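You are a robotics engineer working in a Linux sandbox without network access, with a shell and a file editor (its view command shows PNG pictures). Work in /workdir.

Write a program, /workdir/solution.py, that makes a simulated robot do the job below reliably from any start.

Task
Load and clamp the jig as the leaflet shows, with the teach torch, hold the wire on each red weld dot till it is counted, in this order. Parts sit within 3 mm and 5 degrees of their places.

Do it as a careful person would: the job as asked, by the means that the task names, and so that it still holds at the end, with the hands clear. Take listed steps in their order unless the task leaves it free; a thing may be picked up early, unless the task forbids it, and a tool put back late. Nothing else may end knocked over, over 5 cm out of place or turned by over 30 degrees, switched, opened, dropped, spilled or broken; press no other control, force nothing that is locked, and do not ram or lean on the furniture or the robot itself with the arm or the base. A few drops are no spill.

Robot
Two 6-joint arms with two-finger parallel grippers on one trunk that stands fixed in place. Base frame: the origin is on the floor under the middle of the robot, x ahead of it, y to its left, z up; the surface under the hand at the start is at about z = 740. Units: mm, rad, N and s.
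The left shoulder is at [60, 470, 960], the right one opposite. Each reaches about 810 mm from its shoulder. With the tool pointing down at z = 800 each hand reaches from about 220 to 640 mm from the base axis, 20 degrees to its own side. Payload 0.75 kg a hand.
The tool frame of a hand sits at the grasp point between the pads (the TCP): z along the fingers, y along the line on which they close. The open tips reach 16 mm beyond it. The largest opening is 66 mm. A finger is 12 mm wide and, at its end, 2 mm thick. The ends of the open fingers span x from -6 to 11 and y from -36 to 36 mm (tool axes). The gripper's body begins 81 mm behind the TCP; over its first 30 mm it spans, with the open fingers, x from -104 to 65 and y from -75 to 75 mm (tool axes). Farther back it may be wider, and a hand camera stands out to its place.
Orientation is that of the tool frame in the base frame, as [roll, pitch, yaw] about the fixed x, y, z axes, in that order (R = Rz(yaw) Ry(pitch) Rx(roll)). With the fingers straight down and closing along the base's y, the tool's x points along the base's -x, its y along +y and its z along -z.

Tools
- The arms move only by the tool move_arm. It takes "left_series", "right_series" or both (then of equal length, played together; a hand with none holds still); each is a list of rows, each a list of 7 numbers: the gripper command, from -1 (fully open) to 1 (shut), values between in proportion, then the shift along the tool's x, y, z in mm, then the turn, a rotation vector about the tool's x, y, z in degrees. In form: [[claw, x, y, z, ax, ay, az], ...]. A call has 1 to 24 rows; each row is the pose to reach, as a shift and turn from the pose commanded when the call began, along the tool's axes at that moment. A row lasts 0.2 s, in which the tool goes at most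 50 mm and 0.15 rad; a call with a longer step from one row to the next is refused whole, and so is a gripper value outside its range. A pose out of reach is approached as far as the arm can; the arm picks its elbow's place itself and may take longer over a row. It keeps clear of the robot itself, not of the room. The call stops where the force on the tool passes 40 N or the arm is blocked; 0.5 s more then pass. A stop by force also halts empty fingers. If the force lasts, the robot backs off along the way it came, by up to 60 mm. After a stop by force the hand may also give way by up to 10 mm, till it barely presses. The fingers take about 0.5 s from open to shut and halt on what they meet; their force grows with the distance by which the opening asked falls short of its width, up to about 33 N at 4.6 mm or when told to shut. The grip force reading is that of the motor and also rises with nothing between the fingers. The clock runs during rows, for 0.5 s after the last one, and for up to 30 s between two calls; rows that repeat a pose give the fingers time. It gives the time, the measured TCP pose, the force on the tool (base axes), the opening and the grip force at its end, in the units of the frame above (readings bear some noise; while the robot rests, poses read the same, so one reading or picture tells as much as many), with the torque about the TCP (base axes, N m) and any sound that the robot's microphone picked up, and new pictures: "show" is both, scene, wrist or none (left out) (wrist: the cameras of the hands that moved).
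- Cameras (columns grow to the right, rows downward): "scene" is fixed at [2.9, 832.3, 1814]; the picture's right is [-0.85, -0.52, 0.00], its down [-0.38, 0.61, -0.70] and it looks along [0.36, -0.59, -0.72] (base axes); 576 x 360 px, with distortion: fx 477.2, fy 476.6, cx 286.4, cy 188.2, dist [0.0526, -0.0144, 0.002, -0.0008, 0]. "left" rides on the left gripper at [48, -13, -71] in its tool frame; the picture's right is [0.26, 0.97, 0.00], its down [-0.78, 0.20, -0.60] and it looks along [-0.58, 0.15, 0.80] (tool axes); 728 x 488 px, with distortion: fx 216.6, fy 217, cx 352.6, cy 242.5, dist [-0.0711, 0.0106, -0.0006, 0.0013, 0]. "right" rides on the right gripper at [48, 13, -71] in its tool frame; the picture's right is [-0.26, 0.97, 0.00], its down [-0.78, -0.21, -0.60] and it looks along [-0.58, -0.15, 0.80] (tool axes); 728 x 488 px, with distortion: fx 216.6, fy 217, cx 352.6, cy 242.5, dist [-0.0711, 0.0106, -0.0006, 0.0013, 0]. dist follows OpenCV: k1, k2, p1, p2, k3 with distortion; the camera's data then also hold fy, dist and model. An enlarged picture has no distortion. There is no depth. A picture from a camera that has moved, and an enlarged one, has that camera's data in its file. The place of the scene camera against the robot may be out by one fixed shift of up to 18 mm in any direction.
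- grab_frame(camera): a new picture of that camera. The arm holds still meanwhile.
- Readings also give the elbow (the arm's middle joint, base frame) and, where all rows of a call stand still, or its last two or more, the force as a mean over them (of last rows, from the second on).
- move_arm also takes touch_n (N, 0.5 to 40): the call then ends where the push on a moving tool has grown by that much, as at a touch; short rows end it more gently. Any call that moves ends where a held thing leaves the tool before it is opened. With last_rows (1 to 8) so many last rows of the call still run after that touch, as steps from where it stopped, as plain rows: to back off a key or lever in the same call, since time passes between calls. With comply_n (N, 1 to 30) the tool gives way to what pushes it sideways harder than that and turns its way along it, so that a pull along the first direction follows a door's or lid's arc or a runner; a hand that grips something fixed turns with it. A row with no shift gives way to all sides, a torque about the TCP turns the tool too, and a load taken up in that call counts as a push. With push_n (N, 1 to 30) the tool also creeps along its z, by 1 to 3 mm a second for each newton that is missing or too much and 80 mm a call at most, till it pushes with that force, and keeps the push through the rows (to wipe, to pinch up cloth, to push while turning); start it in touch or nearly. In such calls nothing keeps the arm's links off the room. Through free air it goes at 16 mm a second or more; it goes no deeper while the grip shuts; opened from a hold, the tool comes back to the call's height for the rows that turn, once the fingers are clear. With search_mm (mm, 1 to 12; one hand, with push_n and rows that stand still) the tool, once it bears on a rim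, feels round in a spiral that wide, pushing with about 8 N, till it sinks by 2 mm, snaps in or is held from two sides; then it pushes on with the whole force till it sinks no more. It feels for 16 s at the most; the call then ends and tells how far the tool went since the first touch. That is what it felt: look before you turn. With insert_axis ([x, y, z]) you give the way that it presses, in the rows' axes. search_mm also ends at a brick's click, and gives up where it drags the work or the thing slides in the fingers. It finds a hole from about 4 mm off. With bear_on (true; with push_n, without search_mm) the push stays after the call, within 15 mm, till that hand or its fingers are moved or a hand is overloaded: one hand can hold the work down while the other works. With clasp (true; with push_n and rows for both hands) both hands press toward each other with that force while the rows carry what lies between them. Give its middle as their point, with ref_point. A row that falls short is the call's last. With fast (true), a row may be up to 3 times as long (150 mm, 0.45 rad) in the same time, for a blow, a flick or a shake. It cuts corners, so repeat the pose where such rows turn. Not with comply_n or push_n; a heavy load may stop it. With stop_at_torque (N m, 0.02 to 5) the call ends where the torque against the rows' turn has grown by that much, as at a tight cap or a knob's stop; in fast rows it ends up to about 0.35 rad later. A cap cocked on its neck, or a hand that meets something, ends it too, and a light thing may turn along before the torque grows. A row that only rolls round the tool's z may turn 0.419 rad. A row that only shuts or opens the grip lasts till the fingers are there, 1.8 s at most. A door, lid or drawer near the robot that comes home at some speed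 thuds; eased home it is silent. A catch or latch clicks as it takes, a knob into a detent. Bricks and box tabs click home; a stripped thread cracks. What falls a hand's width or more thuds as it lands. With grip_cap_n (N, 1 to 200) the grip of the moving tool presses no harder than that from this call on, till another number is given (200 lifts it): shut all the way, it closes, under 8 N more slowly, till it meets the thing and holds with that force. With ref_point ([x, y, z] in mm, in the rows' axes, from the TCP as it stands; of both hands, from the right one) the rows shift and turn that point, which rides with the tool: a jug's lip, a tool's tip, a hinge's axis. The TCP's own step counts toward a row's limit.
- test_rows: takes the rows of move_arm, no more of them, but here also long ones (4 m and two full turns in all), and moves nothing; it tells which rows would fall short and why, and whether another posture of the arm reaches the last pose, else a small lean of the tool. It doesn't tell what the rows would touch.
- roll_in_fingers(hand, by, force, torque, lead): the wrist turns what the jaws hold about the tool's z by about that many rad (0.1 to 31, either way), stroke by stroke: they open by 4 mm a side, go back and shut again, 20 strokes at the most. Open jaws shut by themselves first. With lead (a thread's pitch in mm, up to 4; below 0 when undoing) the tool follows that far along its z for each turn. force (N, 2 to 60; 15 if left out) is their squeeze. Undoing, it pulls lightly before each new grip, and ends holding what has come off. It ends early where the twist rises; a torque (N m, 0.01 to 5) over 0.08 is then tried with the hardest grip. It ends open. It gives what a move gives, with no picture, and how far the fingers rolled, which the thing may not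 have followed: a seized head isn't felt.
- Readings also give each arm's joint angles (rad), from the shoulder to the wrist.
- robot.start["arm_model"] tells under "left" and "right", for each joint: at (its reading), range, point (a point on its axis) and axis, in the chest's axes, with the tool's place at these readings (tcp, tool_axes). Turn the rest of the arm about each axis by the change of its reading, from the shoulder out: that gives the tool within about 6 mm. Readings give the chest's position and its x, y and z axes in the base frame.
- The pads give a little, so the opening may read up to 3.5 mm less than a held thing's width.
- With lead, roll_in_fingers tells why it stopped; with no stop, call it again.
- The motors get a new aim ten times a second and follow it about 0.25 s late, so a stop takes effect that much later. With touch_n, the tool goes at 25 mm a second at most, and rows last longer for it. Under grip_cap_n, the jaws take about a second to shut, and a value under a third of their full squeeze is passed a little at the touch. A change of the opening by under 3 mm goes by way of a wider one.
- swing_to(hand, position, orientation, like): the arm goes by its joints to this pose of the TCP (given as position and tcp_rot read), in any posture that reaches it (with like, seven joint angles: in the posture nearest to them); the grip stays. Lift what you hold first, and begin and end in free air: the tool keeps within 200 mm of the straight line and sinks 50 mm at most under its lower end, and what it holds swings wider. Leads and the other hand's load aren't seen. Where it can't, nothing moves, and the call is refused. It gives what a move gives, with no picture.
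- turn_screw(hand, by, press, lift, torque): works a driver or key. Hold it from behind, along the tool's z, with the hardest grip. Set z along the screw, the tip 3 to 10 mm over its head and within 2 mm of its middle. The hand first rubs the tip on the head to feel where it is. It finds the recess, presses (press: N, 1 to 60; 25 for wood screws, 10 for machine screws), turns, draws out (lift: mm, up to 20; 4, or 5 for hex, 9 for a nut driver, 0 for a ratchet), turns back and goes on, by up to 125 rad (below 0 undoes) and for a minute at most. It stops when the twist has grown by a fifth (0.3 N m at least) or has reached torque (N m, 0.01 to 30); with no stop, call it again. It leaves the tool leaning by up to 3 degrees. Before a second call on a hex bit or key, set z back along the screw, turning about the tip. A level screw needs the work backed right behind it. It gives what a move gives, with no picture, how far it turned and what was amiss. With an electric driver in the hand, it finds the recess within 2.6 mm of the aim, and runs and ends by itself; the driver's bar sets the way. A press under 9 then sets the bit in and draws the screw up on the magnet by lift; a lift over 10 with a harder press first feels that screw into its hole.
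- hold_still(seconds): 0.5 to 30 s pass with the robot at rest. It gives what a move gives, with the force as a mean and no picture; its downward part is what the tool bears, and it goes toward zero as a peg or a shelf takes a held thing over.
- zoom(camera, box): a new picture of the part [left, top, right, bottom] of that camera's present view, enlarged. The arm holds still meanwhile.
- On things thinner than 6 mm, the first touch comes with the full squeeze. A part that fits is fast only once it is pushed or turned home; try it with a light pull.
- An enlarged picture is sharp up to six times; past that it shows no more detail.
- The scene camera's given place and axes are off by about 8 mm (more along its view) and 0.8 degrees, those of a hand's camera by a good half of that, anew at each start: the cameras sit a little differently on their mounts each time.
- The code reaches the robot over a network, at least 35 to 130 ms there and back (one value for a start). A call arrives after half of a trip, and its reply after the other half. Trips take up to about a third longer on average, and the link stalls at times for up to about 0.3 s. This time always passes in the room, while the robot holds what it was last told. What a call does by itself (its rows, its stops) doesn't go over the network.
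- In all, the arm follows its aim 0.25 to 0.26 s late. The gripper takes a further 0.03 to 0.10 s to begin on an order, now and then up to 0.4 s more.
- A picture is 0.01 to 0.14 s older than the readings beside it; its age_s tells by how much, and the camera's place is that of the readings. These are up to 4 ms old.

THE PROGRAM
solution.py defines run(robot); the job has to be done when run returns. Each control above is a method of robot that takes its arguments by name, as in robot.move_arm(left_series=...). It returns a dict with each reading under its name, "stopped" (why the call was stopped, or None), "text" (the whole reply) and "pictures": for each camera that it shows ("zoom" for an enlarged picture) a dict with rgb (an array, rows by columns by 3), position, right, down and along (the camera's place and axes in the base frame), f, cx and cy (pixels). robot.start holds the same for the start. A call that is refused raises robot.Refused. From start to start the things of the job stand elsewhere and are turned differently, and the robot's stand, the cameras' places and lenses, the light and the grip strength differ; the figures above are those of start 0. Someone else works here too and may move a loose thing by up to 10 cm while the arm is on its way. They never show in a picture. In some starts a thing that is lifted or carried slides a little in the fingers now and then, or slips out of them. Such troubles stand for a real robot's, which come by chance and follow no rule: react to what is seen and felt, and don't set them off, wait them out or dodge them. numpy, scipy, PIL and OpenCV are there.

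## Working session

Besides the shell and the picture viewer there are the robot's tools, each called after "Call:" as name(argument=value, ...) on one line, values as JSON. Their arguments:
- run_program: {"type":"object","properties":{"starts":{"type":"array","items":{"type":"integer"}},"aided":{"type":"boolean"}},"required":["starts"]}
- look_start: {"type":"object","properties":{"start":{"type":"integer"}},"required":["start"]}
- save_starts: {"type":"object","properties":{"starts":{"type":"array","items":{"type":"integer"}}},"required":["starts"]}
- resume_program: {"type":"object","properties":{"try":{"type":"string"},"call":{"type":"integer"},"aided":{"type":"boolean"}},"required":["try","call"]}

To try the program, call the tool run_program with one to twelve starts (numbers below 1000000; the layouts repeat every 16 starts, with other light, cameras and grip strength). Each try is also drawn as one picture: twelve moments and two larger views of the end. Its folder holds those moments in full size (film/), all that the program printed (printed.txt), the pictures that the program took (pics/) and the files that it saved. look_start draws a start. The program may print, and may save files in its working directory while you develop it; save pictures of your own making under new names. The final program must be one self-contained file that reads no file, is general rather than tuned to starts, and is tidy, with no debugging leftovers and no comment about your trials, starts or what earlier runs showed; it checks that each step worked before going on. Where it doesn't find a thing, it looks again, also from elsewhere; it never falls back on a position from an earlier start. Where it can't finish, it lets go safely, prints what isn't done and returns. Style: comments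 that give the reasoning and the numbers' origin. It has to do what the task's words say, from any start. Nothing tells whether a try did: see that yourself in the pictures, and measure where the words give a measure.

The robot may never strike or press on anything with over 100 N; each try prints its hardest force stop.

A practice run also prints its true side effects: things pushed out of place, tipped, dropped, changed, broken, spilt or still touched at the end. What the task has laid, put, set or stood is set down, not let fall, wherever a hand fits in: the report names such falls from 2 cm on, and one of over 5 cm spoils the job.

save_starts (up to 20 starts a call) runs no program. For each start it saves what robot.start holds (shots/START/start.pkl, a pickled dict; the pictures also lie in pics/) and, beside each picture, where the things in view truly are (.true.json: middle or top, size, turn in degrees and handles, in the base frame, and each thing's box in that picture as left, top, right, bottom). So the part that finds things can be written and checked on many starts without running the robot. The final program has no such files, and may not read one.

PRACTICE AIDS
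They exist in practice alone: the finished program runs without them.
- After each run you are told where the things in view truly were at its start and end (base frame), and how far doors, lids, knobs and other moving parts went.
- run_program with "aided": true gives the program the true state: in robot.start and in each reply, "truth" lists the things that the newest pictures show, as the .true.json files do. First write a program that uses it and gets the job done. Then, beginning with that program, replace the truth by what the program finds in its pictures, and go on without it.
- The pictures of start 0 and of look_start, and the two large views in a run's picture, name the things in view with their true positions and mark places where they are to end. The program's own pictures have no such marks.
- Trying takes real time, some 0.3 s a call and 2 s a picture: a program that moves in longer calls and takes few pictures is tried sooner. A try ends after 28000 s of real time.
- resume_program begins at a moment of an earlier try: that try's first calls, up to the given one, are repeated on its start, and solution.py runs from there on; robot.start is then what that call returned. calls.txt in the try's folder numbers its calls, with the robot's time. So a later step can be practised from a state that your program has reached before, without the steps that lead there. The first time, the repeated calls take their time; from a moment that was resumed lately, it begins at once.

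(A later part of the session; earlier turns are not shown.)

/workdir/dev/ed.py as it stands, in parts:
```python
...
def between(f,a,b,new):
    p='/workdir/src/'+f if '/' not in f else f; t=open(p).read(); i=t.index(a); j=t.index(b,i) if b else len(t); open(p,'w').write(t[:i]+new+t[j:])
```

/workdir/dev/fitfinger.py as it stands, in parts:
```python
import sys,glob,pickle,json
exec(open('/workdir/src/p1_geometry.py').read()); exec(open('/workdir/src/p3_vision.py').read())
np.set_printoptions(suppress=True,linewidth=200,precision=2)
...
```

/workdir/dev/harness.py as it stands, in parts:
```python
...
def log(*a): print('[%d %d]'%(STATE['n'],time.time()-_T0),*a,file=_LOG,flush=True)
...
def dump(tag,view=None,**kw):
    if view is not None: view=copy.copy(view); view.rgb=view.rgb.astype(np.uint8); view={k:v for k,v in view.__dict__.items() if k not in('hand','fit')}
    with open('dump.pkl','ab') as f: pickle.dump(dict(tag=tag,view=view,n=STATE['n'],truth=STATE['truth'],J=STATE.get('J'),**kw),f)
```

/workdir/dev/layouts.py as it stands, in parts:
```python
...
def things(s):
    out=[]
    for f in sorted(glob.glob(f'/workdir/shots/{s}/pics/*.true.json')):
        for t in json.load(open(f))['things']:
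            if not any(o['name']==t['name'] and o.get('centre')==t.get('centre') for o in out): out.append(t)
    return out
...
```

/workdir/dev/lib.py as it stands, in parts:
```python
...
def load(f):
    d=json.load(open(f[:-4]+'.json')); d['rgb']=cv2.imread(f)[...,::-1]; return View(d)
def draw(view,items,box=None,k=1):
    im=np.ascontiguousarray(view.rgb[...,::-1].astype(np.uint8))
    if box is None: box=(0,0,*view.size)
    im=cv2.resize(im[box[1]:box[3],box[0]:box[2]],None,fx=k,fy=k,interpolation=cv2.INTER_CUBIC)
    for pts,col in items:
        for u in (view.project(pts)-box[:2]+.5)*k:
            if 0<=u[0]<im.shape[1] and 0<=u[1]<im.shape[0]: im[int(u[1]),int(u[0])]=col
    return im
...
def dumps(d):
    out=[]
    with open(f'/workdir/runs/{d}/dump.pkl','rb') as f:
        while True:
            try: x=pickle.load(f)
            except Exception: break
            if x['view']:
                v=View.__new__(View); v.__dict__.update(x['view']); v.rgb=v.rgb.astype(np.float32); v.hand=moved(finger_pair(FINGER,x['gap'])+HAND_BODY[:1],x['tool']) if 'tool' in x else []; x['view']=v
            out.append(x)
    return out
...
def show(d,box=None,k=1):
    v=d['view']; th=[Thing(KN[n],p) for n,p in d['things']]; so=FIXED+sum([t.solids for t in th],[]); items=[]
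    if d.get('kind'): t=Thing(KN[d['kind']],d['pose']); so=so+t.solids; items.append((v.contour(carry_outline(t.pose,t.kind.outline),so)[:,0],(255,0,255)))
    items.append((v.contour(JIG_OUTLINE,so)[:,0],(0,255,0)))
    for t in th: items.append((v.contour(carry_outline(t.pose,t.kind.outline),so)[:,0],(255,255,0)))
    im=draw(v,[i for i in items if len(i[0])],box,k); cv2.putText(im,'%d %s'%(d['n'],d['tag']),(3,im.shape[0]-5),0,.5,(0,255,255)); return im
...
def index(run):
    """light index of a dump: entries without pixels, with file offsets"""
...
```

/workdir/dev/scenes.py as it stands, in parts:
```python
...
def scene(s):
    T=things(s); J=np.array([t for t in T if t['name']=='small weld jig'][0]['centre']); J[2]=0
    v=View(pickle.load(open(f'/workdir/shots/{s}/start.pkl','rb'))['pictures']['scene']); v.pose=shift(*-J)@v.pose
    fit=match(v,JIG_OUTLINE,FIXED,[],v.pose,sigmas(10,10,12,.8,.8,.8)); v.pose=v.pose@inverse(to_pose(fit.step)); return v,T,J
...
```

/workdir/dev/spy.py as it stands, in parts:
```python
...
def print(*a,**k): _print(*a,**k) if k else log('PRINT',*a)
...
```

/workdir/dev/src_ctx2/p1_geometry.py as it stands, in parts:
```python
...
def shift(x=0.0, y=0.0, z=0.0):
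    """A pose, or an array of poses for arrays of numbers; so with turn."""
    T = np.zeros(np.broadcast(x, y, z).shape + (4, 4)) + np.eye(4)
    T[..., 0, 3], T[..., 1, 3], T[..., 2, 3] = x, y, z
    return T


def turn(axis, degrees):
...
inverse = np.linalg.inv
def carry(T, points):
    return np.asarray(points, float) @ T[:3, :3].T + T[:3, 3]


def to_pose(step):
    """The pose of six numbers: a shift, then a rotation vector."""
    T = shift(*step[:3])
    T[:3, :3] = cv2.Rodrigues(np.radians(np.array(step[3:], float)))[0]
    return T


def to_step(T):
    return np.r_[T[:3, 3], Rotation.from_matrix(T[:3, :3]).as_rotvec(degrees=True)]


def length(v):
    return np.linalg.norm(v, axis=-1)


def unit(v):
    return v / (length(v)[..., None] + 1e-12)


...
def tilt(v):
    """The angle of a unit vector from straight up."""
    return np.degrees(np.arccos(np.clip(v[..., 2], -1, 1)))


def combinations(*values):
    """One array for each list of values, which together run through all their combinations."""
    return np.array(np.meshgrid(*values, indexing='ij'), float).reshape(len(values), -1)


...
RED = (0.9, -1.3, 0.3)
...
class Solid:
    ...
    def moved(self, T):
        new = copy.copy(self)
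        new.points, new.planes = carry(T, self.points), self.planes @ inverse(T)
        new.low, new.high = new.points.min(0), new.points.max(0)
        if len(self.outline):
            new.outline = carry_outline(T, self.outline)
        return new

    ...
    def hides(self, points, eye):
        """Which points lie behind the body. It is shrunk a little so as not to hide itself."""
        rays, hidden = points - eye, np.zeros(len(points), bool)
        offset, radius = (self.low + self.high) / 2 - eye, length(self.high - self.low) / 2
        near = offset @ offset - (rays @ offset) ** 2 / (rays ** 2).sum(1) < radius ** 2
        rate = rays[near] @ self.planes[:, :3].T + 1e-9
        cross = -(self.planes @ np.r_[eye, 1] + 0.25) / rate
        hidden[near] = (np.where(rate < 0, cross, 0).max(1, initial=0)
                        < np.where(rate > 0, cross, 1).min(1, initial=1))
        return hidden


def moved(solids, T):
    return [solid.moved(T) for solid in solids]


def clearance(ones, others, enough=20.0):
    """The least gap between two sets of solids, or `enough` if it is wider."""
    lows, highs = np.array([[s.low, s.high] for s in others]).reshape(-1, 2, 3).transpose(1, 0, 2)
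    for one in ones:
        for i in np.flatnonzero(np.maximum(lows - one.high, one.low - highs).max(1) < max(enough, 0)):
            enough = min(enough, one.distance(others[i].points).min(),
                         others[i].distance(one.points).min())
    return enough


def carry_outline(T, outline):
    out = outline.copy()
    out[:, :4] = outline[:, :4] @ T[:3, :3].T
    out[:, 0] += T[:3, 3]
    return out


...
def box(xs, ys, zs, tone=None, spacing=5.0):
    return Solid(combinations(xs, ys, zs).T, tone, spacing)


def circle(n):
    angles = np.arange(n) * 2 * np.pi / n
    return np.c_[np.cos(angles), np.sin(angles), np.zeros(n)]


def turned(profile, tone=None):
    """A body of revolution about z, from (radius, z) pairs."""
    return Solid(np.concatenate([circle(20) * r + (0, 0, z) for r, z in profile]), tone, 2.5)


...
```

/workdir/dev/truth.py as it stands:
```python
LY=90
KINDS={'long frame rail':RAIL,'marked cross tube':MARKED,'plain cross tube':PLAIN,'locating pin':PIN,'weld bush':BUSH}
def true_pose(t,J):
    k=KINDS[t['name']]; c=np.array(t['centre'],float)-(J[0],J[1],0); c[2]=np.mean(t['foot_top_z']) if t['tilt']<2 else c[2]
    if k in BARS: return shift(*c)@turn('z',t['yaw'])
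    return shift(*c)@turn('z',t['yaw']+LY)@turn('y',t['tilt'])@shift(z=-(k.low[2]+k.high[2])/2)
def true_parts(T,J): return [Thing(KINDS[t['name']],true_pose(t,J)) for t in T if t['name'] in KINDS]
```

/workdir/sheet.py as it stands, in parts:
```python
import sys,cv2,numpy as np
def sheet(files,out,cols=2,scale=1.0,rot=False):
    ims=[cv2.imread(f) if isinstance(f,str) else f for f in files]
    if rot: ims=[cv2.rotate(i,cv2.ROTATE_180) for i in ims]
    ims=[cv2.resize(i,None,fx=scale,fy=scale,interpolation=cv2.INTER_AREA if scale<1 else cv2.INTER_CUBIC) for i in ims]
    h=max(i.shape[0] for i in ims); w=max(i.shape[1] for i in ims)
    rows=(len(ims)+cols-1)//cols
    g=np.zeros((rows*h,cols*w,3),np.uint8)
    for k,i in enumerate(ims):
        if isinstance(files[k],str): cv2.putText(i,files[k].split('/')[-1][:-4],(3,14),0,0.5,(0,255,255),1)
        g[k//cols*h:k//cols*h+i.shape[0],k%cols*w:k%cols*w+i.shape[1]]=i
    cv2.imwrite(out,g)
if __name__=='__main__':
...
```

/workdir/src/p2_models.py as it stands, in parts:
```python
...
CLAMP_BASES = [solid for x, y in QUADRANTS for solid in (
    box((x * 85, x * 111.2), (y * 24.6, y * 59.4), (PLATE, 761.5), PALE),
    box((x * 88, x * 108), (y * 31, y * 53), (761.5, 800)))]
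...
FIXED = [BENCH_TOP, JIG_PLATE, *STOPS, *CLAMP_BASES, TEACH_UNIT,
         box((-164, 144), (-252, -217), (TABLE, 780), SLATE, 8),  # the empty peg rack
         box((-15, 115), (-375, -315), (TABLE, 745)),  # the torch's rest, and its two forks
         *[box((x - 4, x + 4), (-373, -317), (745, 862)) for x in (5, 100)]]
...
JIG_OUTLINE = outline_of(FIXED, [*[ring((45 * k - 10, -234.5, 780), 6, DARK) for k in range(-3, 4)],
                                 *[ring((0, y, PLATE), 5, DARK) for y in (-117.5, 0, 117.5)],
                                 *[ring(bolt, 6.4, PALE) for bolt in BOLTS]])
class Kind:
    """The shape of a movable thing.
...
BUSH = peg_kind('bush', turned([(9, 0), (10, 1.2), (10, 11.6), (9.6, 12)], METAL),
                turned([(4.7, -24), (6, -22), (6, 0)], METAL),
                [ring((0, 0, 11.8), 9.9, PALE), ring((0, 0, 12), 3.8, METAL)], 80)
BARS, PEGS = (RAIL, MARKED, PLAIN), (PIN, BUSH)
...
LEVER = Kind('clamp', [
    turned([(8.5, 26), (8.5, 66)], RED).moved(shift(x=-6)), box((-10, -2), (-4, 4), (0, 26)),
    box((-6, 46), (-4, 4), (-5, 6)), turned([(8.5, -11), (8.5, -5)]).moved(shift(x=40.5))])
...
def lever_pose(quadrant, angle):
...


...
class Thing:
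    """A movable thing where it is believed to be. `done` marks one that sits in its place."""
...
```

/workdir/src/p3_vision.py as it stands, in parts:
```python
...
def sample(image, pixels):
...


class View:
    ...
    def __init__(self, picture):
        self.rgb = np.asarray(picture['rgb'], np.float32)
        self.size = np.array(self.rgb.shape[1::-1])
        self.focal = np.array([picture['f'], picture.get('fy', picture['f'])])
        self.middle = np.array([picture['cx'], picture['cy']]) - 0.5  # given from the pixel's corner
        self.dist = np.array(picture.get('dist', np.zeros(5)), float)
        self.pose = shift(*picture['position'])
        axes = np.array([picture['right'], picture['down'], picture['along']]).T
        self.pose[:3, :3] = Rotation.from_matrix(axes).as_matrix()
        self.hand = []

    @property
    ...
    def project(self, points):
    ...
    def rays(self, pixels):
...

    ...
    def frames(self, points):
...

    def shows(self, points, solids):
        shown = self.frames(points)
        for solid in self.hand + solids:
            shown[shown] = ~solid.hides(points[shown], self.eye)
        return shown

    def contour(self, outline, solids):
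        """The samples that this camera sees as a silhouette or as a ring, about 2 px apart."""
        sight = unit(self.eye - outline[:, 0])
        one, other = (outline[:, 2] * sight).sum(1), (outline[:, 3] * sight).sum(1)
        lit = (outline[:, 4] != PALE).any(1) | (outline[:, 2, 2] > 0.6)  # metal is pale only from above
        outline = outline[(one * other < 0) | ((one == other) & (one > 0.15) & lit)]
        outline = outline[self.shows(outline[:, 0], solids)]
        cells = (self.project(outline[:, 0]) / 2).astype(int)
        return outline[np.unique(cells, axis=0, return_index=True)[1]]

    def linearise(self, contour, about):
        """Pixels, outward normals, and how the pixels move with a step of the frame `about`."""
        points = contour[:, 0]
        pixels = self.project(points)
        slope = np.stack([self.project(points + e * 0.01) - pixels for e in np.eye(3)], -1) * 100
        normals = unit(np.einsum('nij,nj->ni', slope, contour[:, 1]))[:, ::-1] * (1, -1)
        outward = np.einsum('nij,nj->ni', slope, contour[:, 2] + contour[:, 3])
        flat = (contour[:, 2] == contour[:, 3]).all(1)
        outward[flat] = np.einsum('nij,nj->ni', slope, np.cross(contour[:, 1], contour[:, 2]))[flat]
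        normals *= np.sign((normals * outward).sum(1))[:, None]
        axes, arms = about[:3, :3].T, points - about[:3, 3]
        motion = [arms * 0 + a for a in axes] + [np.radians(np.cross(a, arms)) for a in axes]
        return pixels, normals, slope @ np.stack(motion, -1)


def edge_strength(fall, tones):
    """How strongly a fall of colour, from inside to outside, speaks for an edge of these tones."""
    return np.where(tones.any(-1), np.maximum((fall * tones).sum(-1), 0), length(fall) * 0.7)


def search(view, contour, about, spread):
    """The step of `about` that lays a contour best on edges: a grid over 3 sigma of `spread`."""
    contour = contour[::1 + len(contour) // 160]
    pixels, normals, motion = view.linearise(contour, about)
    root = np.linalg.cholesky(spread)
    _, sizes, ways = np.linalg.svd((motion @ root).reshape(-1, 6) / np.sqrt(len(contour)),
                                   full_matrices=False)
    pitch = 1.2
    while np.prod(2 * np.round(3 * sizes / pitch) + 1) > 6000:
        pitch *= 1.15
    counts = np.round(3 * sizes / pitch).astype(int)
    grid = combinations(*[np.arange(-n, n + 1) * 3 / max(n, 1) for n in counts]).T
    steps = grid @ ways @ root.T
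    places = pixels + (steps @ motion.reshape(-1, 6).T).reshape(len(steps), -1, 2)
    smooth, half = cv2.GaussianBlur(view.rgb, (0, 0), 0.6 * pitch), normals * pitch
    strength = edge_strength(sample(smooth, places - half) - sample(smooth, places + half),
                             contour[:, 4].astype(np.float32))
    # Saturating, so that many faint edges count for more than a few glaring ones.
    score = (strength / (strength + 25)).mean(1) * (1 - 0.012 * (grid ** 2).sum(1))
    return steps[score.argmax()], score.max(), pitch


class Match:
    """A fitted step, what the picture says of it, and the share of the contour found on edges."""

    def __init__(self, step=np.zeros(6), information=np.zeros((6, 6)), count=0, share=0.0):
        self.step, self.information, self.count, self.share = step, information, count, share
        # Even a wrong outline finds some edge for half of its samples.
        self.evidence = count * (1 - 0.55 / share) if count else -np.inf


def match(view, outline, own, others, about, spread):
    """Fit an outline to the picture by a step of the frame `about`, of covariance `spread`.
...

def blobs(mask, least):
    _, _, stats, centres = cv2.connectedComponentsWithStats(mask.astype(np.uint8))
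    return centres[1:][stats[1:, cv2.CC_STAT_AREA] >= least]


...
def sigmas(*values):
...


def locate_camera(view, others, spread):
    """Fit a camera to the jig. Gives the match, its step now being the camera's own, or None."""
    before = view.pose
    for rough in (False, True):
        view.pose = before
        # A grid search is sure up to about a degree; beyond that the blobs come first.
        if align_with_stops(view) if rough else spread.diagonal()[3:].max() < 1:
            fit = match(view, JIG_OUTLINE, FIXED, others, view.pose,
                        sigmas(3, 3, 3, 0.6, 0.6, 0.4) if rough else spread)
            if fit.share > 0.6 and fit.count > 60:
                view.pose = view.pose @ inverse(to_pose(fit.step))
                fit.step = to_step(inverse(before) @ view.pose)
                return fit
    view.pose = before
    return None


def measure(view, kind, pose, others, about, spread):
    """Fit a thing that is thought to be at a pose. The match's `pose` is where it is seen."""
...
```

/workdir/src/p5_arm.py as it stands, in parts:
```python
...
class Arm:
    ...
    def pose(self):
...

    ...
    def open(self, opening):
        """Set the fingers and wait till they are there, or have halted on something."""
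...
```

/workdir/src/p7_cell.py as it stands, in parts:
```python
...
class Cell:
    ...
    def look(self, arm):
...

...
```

View /workdir/v/a.png

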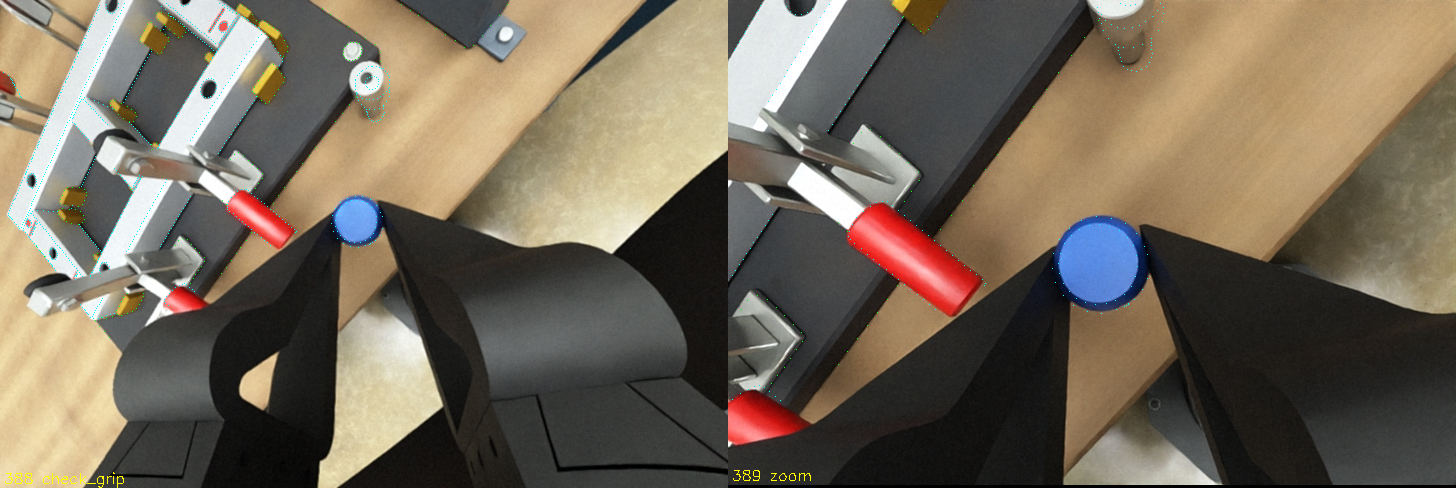

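```bash
cd /workdir && export OMP_NUM_THREADS=1 OPENBLAS_NUM_THREADS=1 && cat > dev/fitlever.py <<'EOF'
import sys,re; sys.path.insert(0,'/workdir/dev'); from lib import *
L=[]
for s in (0,2,6,10,13):
    run=f'010_start{s}'
    for l in open(f'/workdir/runs/{run}/log.txt'):
        m=re.match(r'\[(\d+) \d+\] lever \((-?1), (-?1)\).*\[(.*)\]',l)
        if m: L.append((run,int(m[1]),(int(m[2]),int(m[3])),min(map(float,m[4].split(',')))))
if __name__=='__main__':
    R=[]
    for run,n,q,ang in L:
        d=at(run,n); P=lever_pose(q,ang); f=measure(d['view'],LEVER,P,FIXED,P,sigmas(3,1,3,.1,.1,.1)); print(run[9:],n,q,ang,'%.2f'%f.share,f.step[:3],end=' | ')
    ims=[]
    for i in (3,20,27,34):
        run,n,q,ang=L[i]; d=at(run,n); v=d['view']; ims.append(draw(v,[(carry(lever_pose(q,ang),LEVER.points),(255,255,0)),(np.concatenate([s.points for s in CLAMP_BASES]),(0,255,0))]))
    sheet(ims,'/workdir/v/a.png',2,1)
EOF
python3 dev/fitlever.py
```

```text
0 175 (1, 1) 100.0 0.38 [-0.61 -0.05 -1.46] | 0 190 (1, 1) 99.9 0.69 [-2.16 -0.2  -0.46] | 0 213 (1, 1) 41.4 0.88 [-4.63 -0.03 -1.44] | 0 229 (1, 1) -0.0 0.85 [-1.09 -0.23 -1.65] | 0 251 (1, 1) 0.0 0.73 [-1.79 -0.12 -2.63] | 0 266 (1, 1) -0.0 0.81 [-2.18 -0.03 -2.87] | 0 281 (1, 1) -0.0 0.25 [-1.26  0.01 -2.18] | 0 299 (1, 1) -0.0 0.75 [ 0.02 -0.12 -0.37] | 2 475 (1, 1) 100.0 0.75 [-3.3   0.6   0.28] | 2 499 (1, 1) 38.2 0.29 [-0.75  0.89 -0.96] | 2 515 (1, 1) -0.0 0.83 [-0.74 -0.06 -1.08] | 2 532 (1, 1) -0.0 0.75 [-0.35  0.23 -0.63] | 2 547 (1, 1) -0.0 0.27 [-0.86  0.37 -0.41] | 2 564 (1, 1) -0.0 0.25 [ 2.13 -0.11  1.18] | 2 583 (1, 1) -0.0 0.21 [-1.26  0.49 -0.97] | 2 607 (1, 1) -0.0 0.67 [ 0.41 -0.22  0.52] | 6 43 (1, 1) 100.0 0.42 [-0.38 -0.09 -1.19] | 6 66 (1, 1) 36.5 0.88 [-4.07 -0.22 -1.58] | 6 84 (1, 1) -0.0 0.25 [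 2.08 -0.05  0.86] | 6 100 (1, 1) -0.0 0.85 [-1.05  0.01 -1.7 ] | 6 119 (1, 1) -0.0 0.33 [ 0.04 -0.41 -0.52] | 6 141 (1, 1) -0.0 0.81 [-1.05 -0.05 -1.63] | 6 158 (1, 1) -0.0 0.19 [-0.99  0.34 -1.03] | 6 182 (1, 1) -0.0 0.79 [-1.03 -0.08 -1.61] | 10 110 (1, -1) 100.0 0.69 [-3.85  0.1   0.63] | 10 125 (1, -1) 99.9 0.33 [-0.15 -0.02 -0.84] | 10 142 (1, -1) 100.0 0.73 [-3.05 -0.58  0.25] | 10 168 (1, -1) 16.2 0.88 [-0.22 -0.31 -0.97] | 10 184 (1, -1) 15.8 0.75 [-0.59 -0.15 -0.16] | 10 199 (1, -1) 15.4 0.19 [-0.16 -0.52 -0.84] | 10 222 (1, -1) 14.3 0.40 [-0.66 -0.46 -1.44] | 10 239 (1, -1) 13.1 0.94 [-0.16 -0.23 -0.83] | 13 1307 (1, -1) 100.0 0.79 [-4.08  0.32  0.73] | 13 1326 (1, -1) 42.1 0.38 [-1.06  1.8  -1.11] | 13 1347 (1, -1) 39.6 0.90 [-2.83  0.65 -1.87] | 13 1369 (1, -1) 39.6 0.90 [-4.54  0.3  -1.19] | 13 1390 (1, -1) 39.3 0.73 [-2.17  0.94 -1.6 ] | 13 1412 (1, -1) 39.7 0.33 [-0.59  0.55 -1.17] | 13 1433 (1, -1) 39.7 0.87 [-2.79  0.62 -1.95] | 13 1455 (1, -1) 39.7 1.00 [-6.26  0.13 -1.42] | 
```

View /workdir/v/a.png

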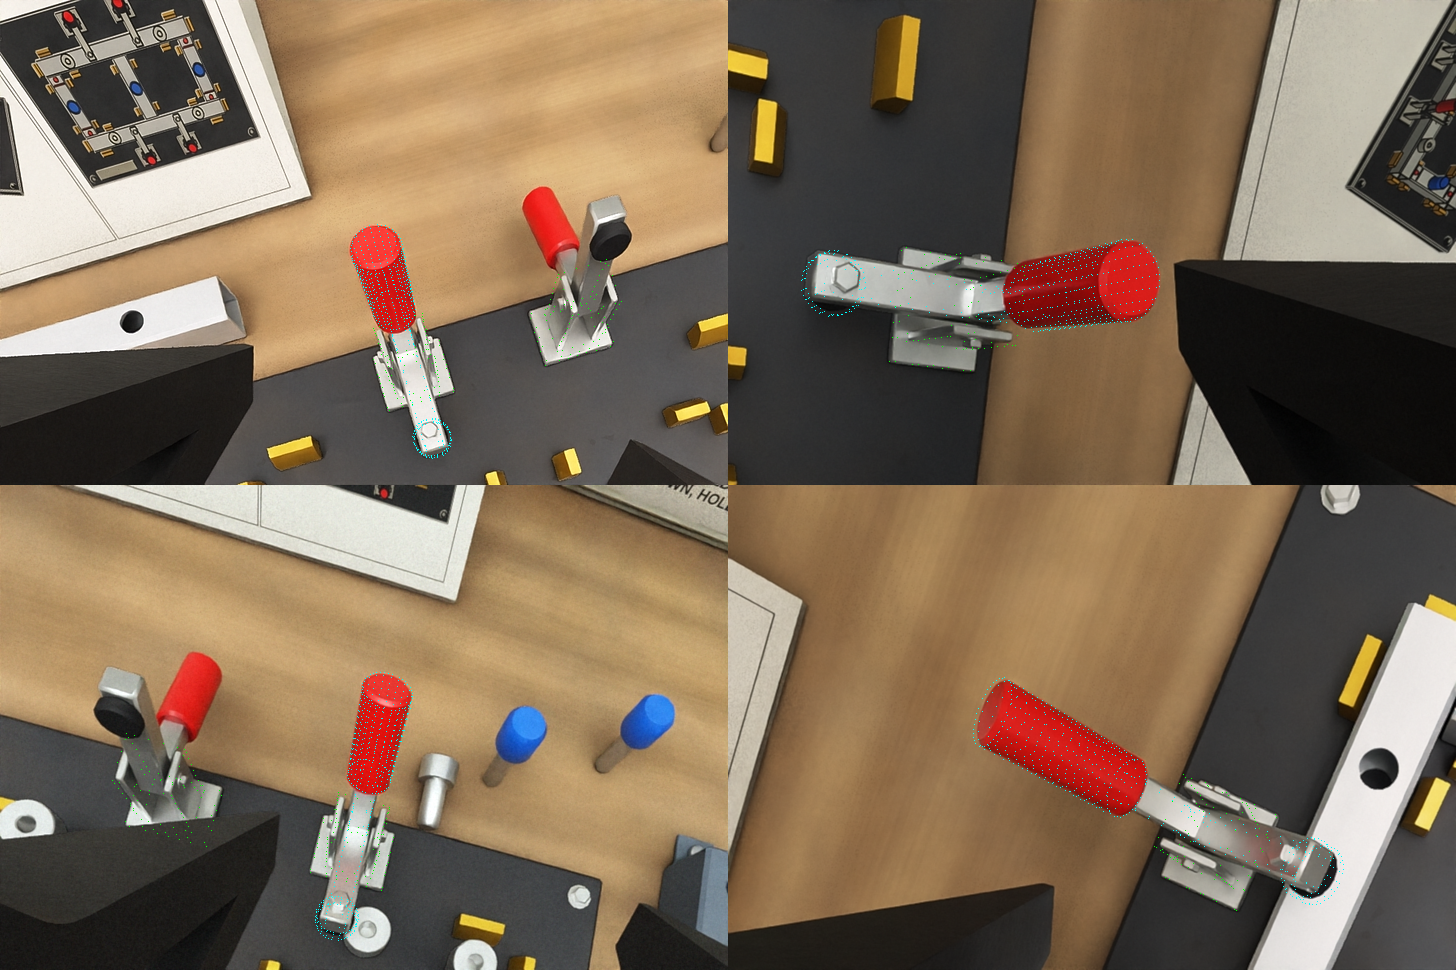

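```bash
cd /workdir && export OMP_NUM_THREADS=1 OPENBLAS_NUM_THREADS=1 && python3 - <<'EOF'
import sys; sys.path.insert(0,'/workdir/dev'); from fitlever import *
D=[]
for run,n,q,ang in L:
    d=at(run,n); v=d['view']; r,g,b=np.moveaxis(v.rgb,2,0); m=((r>2.2*g)&(r>50)).astype(np.uint8); m=cv2.morphologyEx(m,cv2.MORPH_CLOSE,np.ones((7,7)))
    _,lab=cv2.connectedComponents(m); u=v.project(carry(lever_pose(q,ang),(-6,0,46))).astype(int); k=lab[u[1],u[0]]
    if not k or not v.shows(carry(lever_pose(q,ang),LEVER.solids[0].points),[]).all(): continue
    p=np.argwhere(lab==k)[:,::-1]; W=circle(24)[:,:2]; v.rgb=None; D.append((v,q,ang,(p@W.T).max(0)+.3))
def res(x):
    px,pz,x0,z0,tl,ln,r=x; out=[]
    pts=carry(shift(x0,0,z0)@turn('y',tl),np.r_[circle(40)*r,circle(40)*r+(0,0,ln)])
    for v,q,ang,s in D:
        P=shift(px*q[0],42*q[1],pz)@turn('z',90+90*q[0])@turn('y',-ang); out.append((v.project(carry(P,pts))@W.T).max(0)-s)
    return np.concatenate(out)
f=least_squares(res,[98,792,-6,26,0,40,8.5],loss='cauchy'); print(len(D),f.x,np.median(abs(f.fun)))
f=least_squares(lambda x:res(np.r_[98,792,x]),[-6,26,0,40,8.5],loss='cauchy'); print(len(D),f.x,np.median(abs(f.fun)))
import json
t=json.load(open(glob.glob('shots/0/pics/*scene.true.json')[0])); print([x for x in (t if isinstance(t,list) else t['things']) if 'clamp' in x['name'] or 'torch' in x['name']])
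EOF
```

```text
37 [ 97.97 791.92  -3.15  26.95  -6.93  38.36   8.23] 0.5111611158645388
37 [-3.12 26.88 -6.94 38.35  8.23] 0.5075930160049182
[{'name': 'teach torch', 'centre': [495.0, -385.0, 816.0], 'size': [257.0, 28.0, 114.0], 'yaw': -180.0, 'tilt': 0, 'foot_top_z': [759.0, 873.0], 'handles': [[520.0, -385.0, 858.0]], 'box': [319, 90, 385, 134]}, {'name': 'first jig toggle clamp', 'centre': [358.0, 2.0, 795.0], 'handles': [[336.0, 2.0, 778.0]], 'moves': 'turns', 'axis': [0.0, -1.0, 0.0], 'pivot': [382.0, 2.0, 792.0], 'now': 100.0, 'shut_open': [0.0, 100.0], 'box': [325, 193, 346, 221]}, {'name': 'second jig toggle clamp', 'centre': [358.0, -82.0, 795.0], 'handles': [[336.0, -82.0, 778.0]], 'moves': 'turns', 'axis': [0.0, -1.0, 0.0], 'pivot': [382.0, -82.0, 792.0], 'now': 100.0, 'shut_open': [0.0, 100.0], 'box': [339, 176, 352, 197]}]
```

```bash
cd /workdir && export OMP_NUM_THREADS=1 OPENBLAS_NUM_THREADS=1 && python3 - <<'EOF'
import sys; sys.path.insert(0,'/workdir/dev'); from ed import *
between('src/p2_models.py',"# A clamp's lever is one rigid L.","LEVER_OPEN = 100",'''# A clamp's lever is one rigid L. Its frame lies at the pivot, x along the bar; when shut, z is up.
LEVER = Kind('clamp', [
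    *moved([turned([(8.25, 27), (8.25, 65.4)], RED), box((-4, 4), (-6, 6), (0, 27))], turn('y', -7)),
    box((-6, 47), (-6, 6), (-5, 6)), turned([(6.5, -11), (6.5, -5), (4, 9)]).moved(shift(x=40.5))])
''')
EOF
cat dev/ed.py; grep -n -A6 "A clamp's lever" src/p2_models.py; python3 - <<'EOF'
import sys; sys.path.insert(0,'/workdir/dev'); from lib import *
import collections
for s in (0,1,2,6,9,10,13,14):
    run=f'010_start{s}'; I=[e for e in index(run) if e['tag']!='zoom'][:2 if s in(1,14) else 12]; C=collections.defaultdict(list)
    for e in I:
        d=get(e); v=d['view']; T=true_parts(d['truth'],d['J']); oth=FIXED+[x for n,p in d['things'] if KN[n] not in BARS+PEGS for x in Thing(KN[n],p).solids]
        if s in (1,14) and not locate_camera(v,[],sigmas(9,9,9,3,3,3)): continue
        def add(k,p,extra=[]):
            p=np.array(p,float); p=p[v.shows(p+(0,0,.5),oth+extra)&(tilt(unit(v.eye-p))<50)]
            if len(p): C[k]+=list(sample(v.rgb,v.project(p)[None])[0])
        al=[x for t in T for x in t.solids]
        add('wood',combinations(range(-200,200,20),range(-500,500,20),[740]).T,al); add('plate',combinations(range(-80,81,10),range(-165,166,10),[756]).T,al); add('rack',combinations(range(-122,120,45),[-230,-240],[780]).T,al)
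        for t in T:
            if t.kind in BARS: add('bar',carry(t.pose,[(x,0,12.5) for x in(-25,-15,15,25)]))
            elif t.kind is BUSH and t.pose[2,2]>.9: add('bush',carry(t.pose,circle(6)*7+(0,0,12)))
            elif t.kind is BUSH: add('lying',np.r_[carry(t.pose,[(0,0,6)])+(0,0,10),carry(t.pose,[(0,0,-8),(0,0,-16)])+(0,0,6)])
            else: add('pin',carry(t.pose,[(0,0,21)]))
    print(s,*['%s%s%s'%(k,np.median(c,0).astype(int),np.percentile(np.min(c,1),[10,95]).astype(int)) for k,c in C.items()])
EOF
```

```text
def sub(f,a,b,n=1):
    p='/workdir/src/'+f if '/' not in f else f; t=open(p).read(); assert t.count(a)>=1,('missing',f,a[:60]); assert n==0 or t.count(a)==n,('count',t.count(a),a[:60]); open(p,'w').write(t.replace(a,b))
def between(f,a,b,new):
    p='/workdir/src/'+f if '/' not in f else f; t=open(p).read(); i=t.index(a); j=t.index(b,i) if b else len(t); open(p,'w').write(t[:i]+new+t[j:])
100:# A clamp's lever is one rigid L. Its frame lies at the pivot, x along the bar; when shut, z is up.
101-LEVER = Kind('clamp', [
102-    *moved([turned([(8.25, 27), (8.25, 65.4)], RED), box((-4, 4), (-6, 6), (0, 27))], turn('y', -7)),
103-    box((-6, 47), (-6, 6), (-5, 6)), turned([(6.5, -11), (6.5, -5), (4, 9)]).moved(shift(x=40.5))])
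104-LEVER_OPEN = 100
105-
106-
0 wood[216 187 152][114 193] plate[110 108 116][ 81 144] rack[158 173 200][147 179] bar[254 254 254][253 255] bush[229 232 254][219 254] pin[114 192 254][ 92 140]
1
2 wood[200 163 118][ 91 154] plate[101  97  92][ 70 127] bar[230 224 218][204 251] bush[229 227 219][193 251] rack[155 166 174][144 175] lying[232 231 226][148 234] pin[ 83 155 228][ 70 137]
6 wood[127  99  68][50 97] plate[58 58 57][36 78] bar[205 206 202][173 237] bush[246 247 244][159 255] rack[ 93 105 115][ 77 106] pin[ 39  96 200][30 62]
9 wood[109  84  57][40 79] plate[48 45 44][28 71] bar[182 183 187][134 252] bush[187 187 176][108 246] rack[75 81 87][64 88] pin[ 42  88 166][28 66]
10 wood[193 167 129][101 157] plate[94 97 98][ 64 124] rack[137 159 175][119 155] bar[239 245 248][222 252] bush[220 236 243][204 246] lying[209 227 234][145 234] pin[ 81 157 253][79 88]
13 wood[211 178 134][102 163] plate[105 104 102][ 61 139] bar[250 244 241][230 252] bush[248 248 244][223 254] rack[151 171 185][128 184] pin[ 80 162 249][ 58 145] lying[206 207 198][172 245]
14
```

```bash
cd /workdir && export OMP_NUM_THREADS=1 OPENBLAS_NUM_THREADS=1 && cp -r src /workdir/src_ctx3
python3 - <<'EOF'
import sys; sys.path.insert(0,'/workdir/dev'); from ed import *
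sub('p1_geometry.py','''        rays, hidden = points - eye, np.zeros(len(points), bool)
        offset, radius = (self.low + self.high) / 2 - eye, length(self.high - self.low) / 2
        near = offset @ offset - (rays @ offset) ** 2 / (rays ** 2).sum(1) < radius ** 2
        rate = rays[near] @ self.planes[:, :3].T + 1e-9
        cross = -(self.planes @ np.r_[eye, 1] + 0.25) / rate
        hidden[near] = (np.where(rate < 0, cross, 0).max(1, initial=0)
                        < np.where(rate > 0, cross, 1).min(1, initial=1))
        return hidden
''','''        rate = (points - eye) @ self.planes[:, :3].T + 1e-9
        cross = -(self.planes @ (*eye, 1) + 0.25) / rate
        return np.where(rate < 0, cross, 0).max(1, initial=0) < np.where(rate > 0, cross, 1).min(1, initial=1)
''')
sub('p1_geometry.py','''def clearance(ones, others, enough=20.0):
    """The least gap between two sets of solids, or `enough` if it is wider."""
    lows, highs = np.array([[s.low, s.high] for s in others]).reshape(-1, 2, 3).transpose(1, 0, 2)
''','''def bounds(solids):
    return np.array([[solid.low, solid.high] for solid in solids]).reshape(-1, 2, 3).transpose(1, 0, 2)


def clearance(ones, others, enough=20.0):
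    """The least gap between two sets of solids, or `enough` if it is wider."""
    lows, highs = bounds(others)
''')
sub('p3_vision.py','''        self.hand = []
''','''        self.hand, self.gradients = [], {}
''')
between('p3_vision.py','    def shows(self','    def contour(self','''    def shows(self, points, solids):
        shown, solids = self.frames(points), self.hand + solids
        lows, highs = bounds(solids)
        # Only a sight line through the sphere about a solid needs a closer look.
        offsets, radii = (lows + highs) / 2 - self.eye, length(highs - lows) / 2
        near = (offsets @ unit(points - self.eye).T) ** 2 > (length(offsets) ** 2 - radii ** 2)[:, None]
        for i in np.flatnonzero(near.any(1)):
            doubtful = shown & near[i]
            shown[doubtful] = ~solids[i].hides(points[doubtful], self.eye)
        return shown

''')
between('p3_vision.py','''        return pixels, normals, slope @ np.stack(motion, -1)''','def blobs(','''        return pixels, normals, slope @ np.stack(motion, -1)

    def support(self, pixels, normals, tones, blur):
        """From -1 to 1: whether edges run as these normals say. Grain and clutter give 0 on average."""
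        if blur not in self.gradients:
            smooth = cv2.GaussianBlur(self.rgb, (0, 0), blur) * 1.25 * np.hypot(blur, 1)  # a step's height
            self.gradients[blur] = [cv2.Sobel(smooth.astype(np.float32), -1, k, 1 - k, ksize=1) for k in (1, 0)]
        right, down = (sample(gradient, pixels) for gradient in self.gradients[blur])
        (x, y), tones = np.float32(normals.T[..., None]), np.float32(tones)
        across = np.maximum(edge_strength(-right * x - down * y, tones), 0) ** 2
        along = edge_strength(right * y - down * x, tones) ** 2
        return (across - along) / (across + along + 14 ** 2)


def edge_strength(fall, tones):
    """How strongly a fall of colour, from inside to outside, speaks for an edge of these tones."""
    return np.where(tones.any(-1), np.einsum('...i,...i', fall, tones), np.sqrt(np.einsum('...i,...i', fall, fall) / 2))


class Match:
    """A fitted step, what the picture says of it, and how well the picture's edges support it."""

    def __init__(self, step=np.zeros(6), contour=np.zeros((0, 5, 3)), support=(), information=np.zeros((6, 6))):
        self.step, self.contour, self.support, self.information = step, contour, support, information
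        weights = sample_weights(contour)
        self.share = weights @ support / (weights.sum() + 1)
        # Even a wrong outline can be pushed about till a third of it is supported.
        self.evidence = np.sum(support - 0.4 * weights) if len(contour) else -np.inf


def sample_weights(contour):
    """Bare metal often mirrors its background so well that its edge does not show."""
    return np.where(contour[:, 4].any(1), 1, 0.4)


def search(view, contour, about, spread, trials):
    """The step of `about` that lays a contour best on edges: a grid over 3 sigma of `spread`."""
    stride = 1 + len(contour) // 110
    pixels, normals, motion = view.linearise(contour[::stride], about)
    root = np.linalg.cholesky(spread)
    _, sizes, ways = np.linalg.svd((motion @ root).reshape(-1, 6) / np.sqrt(len(pixels)), full_matrices=False)
    pitch = 1.25
    while np.prod(2 * np.round(3 * sizes / pitch) + 1) > trials:
        pitch *= 1.25
    counts = np.round(3 * sizes / pitch).astype(int)
    grid = combinations(*[np.arange(-n, n + 1) * 3 / max(n, 1) for n in counts]).T
    steps = grid @ ways @ root.T
    places = pixels + (steps @ motion.reshape(-1, 6).T).reshape(len(steps), -1, 2)
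    scores = view.support(places, normals, contour[::stride, 4], 0.6 * pitch).mean(1) - 0.004 * (grid ** 2).sum(1)
    return steps[scores.argmax()], pitch


def match(view, outline, own, others, about, spread, rough=False):
    """Fit an outline to the picture by a step of the frame `about`, of covariance `spread`.

    The solids `own` move with the outline, `others` stay; both may hide parts of it.
    """
    def contour_at(step):
        T = about @ to_pose(step) @ inverse(about)
        seen = view.contour(carry_outline(T, outline), moved(own, T) + others)
        return carry_outline(inverse(T), seen)

    contour = contour_at(np.zeros(6))
    if len(contour) < 8:
        return Match()
    step, pitch = search(view, contour, about, spread, 600 if rough else 4000)
    prior = np.linalg.inv(spread)
    for k, reach in enumerate([2 + 1.5 * pitch, 2 + pitch, 3, 2.5, 2, 2, 2][:4 if rough else 7]):
        if k in (0, 3) and not rough:
            contour = contour_at(step)
            if len(contour) < 8:
                return Match()
        frame = about @ to_pose(step)
        pixels, normals, motion = view.linearise(carry_outline(frame @ inverse(about), contour), frame)
        across = np.arange(-reach - 1, reach + 1.01, 0.25)
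        colours = sample(view.rgb, pixels[:, None] + across[:, None] * normals[:, None])
        strength = np.maximum(edge_strength(colours[:, :-6] - colours[:, 6:], contour[:, 4:]), 0)
        peak = (strength[:, 1:-1] >= strength[:, :-2]) & (strength[:, 1:-1] > strength[:, 2:])
        strength, across = strength[:, 1:-1], across[4:-4]
        best = (strength * peak * np.exp(-(across / reach) ** 2)).argmax(1)
        top = (strength * peak)[np.arange(len(best)), best]
        crest = np.maximum(strength - 0.75 * top[:, None], 1e-9) * (abs(across - across[best, None]) < 1.1)
        miss = crest @ across / crest.sum(1)
        # Grain is about 4 grey levels; a clear edge is good to 0.6 px; far misses are other things.
        weight = top ** 2 / (top ** 2 + 12 ** 2) / (1 + (miss / (0.3 * reach)) ** 2) ** 2 / 0.6 ** 2
        slope = np.einsum('ni,nij->nj', normals, motion)
        information = slope.T * weight @ slope
        change = np.linalg.solve(information + prior, slope.T * weight @ miss - prior @ step)
        step = to_step(to_pose(step) @ to_pose(change))
    # The models are true to 0.3 mm.
    slack = 0.3 * length(slope[:, :3])
    support = view.support(pixels + normals * np.clip(miss, -slack, slack)[:, None], normals, contour[:, 4], 0.75)
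    return Match(step, carry_outline(inverse(about), contour), support, information)


''')
sub('p3_vision.py','if fit.share > 0.6 and fit.count > 60:','if fit.share > 0.45 and len(fit.contour) > 70:')
EOF
cat > dev/b_cal.py <<'EOF'
import sys; sys.path.insert(0,'/workdir/dev'); from lib import *
rng=np.random.default_rng(0); G=[];B=[];t0=time.time()
for s in (0,2,6,9,10,13):
    I=[e for e in index(f'010_start{s}') if e['tag']!='zoom' and e['n']<(80 if s==9 else 700)]
    for e in I[::1 if s==13 else 6]:
        d=get(e); v=d['view']; oth=[x for n,p in d['things'] for x in Thing(KN[n],p).solids]; P=v.pose
        f=match(v,JIG_OUTLINE,FIXED,oth,P,sigmas(1,1,1,.2,.2,.2)); P=P@inverse(to_pose(f.step))
        v.pose=P@to_pose(rng.normal(0,1,6)*[2,2,2,.3,.3,.3]); g=match(v,JIG_OUTLINE,FIXED,oth,v.pose,sigmas(2,2,2,.4,.4,.4)); er=length(carry(v.pose@inverse(to_pose(g.step)),(0,0,120))-carry(P,(0,0,120)))
        v.pose=P@to_pose(np.r_[unit(rng.normal(0,1,2))*25,0,0,0,2]); b=match(v,JIG_OUTLINE,FIXED,oth,v.pose,sigmas(2,2,2,.4,.4,.4))
        G.append((s,e['n'],f.share,len(f.contour),g.share,er,b.share))
G=np.array(G); print(len(G),(time.time()-t0)/len(G)/3); print(np.percentile(G[:,2:],[0,5,25,50,75,95,100],axis=0).T); print(G[(G[:,5]>1)|(G[:,2]<.5)|(G[:,6]>.35)])
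EOF
python3 dev/b_cal.py
```

```text
Traceback (most recent call last):
  File "/workdir/dev/b_cal.py", line 7, in <module>
    f=match(v,JIG_OUTLINE,FIXED,oth,P,sigmas(1,1,1,.2,.2,.2)); P=P@inverse(to_pose(f.step))
  File "/workdir/src/p3_vision.py", line 150, in match
    step, pitch = search(view, contour, about, spread, 600 if rough else 4000)
                  ~~~~~~^^^^^^^^^^^^^^^^^^^^^^^^^^^^^^^^^^^^^^^^^^^^^^^^^^^^^^
  File "/workdir/src/p3_vision.py", line 133, in search
    scores = view.support(places, normals, contour[::stride, 4], 0.6 * pitch).mean(1) - 0.004 * (grid ** 2).sum(1)
             ~~~~~~~~~~~~^^^^^^^^^^^^^^^^^^^^^^^^^^^^^^^^^^^^^^^^^^^^^^^^^^^^
  File "/workdir/src/p3_vision.py", line 89, in support
    if blur not in self.gradients:
                   ^^^^^^^^^^^^^^
AttributeError: 'View' object has no attribute 'gradients'
```

```bash
cd /workdir && export OMP_NUM_THREADS=1 OPENBLAS_NUM_THREADS=1 && sed -i "s/v=View.__new__(View); v.__dict__.update(x\['view'\])/v=View.__new__(View); v.gradients={}; v.__dict__.update(x['view'])/" dev/lib.py && sed -i "s/if k not in('hand','fit')/if k not in('hand','fit','gradients')/" dev/harness.py && python3 - <<'EOF'
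import sys; sys.path.insert(0,'/workdir/dev'); from ed import *
between('p3_vision.py','def sample(','class View','''def sample(image, pixels):
    x, y = np.moveaxis(np.array(pixels, np.float32, ndmin=3), 2, 0)
    values = cv2.remap(image, x, y, cv2.INTER_LINEAR, borderMode=cv2.BORDER_REPLICATE)
    return values.reshape(pixels.shape[:-1] + image.shape[2:])


''')
EOF
python3 dev/b_cal.py
```

```text
108 0.03181069279894417
[[  0.     0.65   0.77   0.82   0.86   0.92   0.94]
 [  0.   140.4  234.25 340.   504.5  703.5  790.  ]
 [  0.     0.65   0.75   0.8    0.86   0.91   0.95]
 [  0.02   0.04   0.1    0.29   0.7    1.52   3.55]
 [ -0.08  -0.05  -0.03   0.01   0.07   0.22   0.66]]
[[  0.   268.     0.54 324.     0.48   1.1    0.03]
 [  2.     9.     0.83 608.     0.83   1.87   0.1 ]
 [  2.    86.     0.92 155.     0.91   1.23   0.  ]
 [  2.   202.     0.94 220.     0.95   1.45  -0.03]
 [  2.   425.     0.93 220.     0.95   1.89   0.27]
 [ 10.     8.     0.85 668.     0.84   1.02  -0.04]
 [ 10.    61.     0.88 420.     0.88   1.28   0.  ]
 [ 13.    59.     0.74 572.     0.71   1.25  -0.04]
 [ 13.    99.     0.83 347.     0.82   0.19   0.66]
 [ 13.   116.     0.83  95.     0.78   1.23   0.  ]
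 [ 13.   182.     0.93  47.     0.93   1.23   0.14]
 [ 13.   258.     0.69  88.     0.77   1.21   0.05]
 [ 13.   307.     0.     0.     0.     2.65   0.  ]
 [ 13.   375.     0.69 299.     0.68   2.26   0.11]
 [ 13.   477.     0.72 211.     0.71   1.14   0.01]
 [ 13.   519.     0.64 504.     0.66   3.55   0.01]
 [ 13.   662.     0.64 506.     0.63   1.56   0.04]]
```

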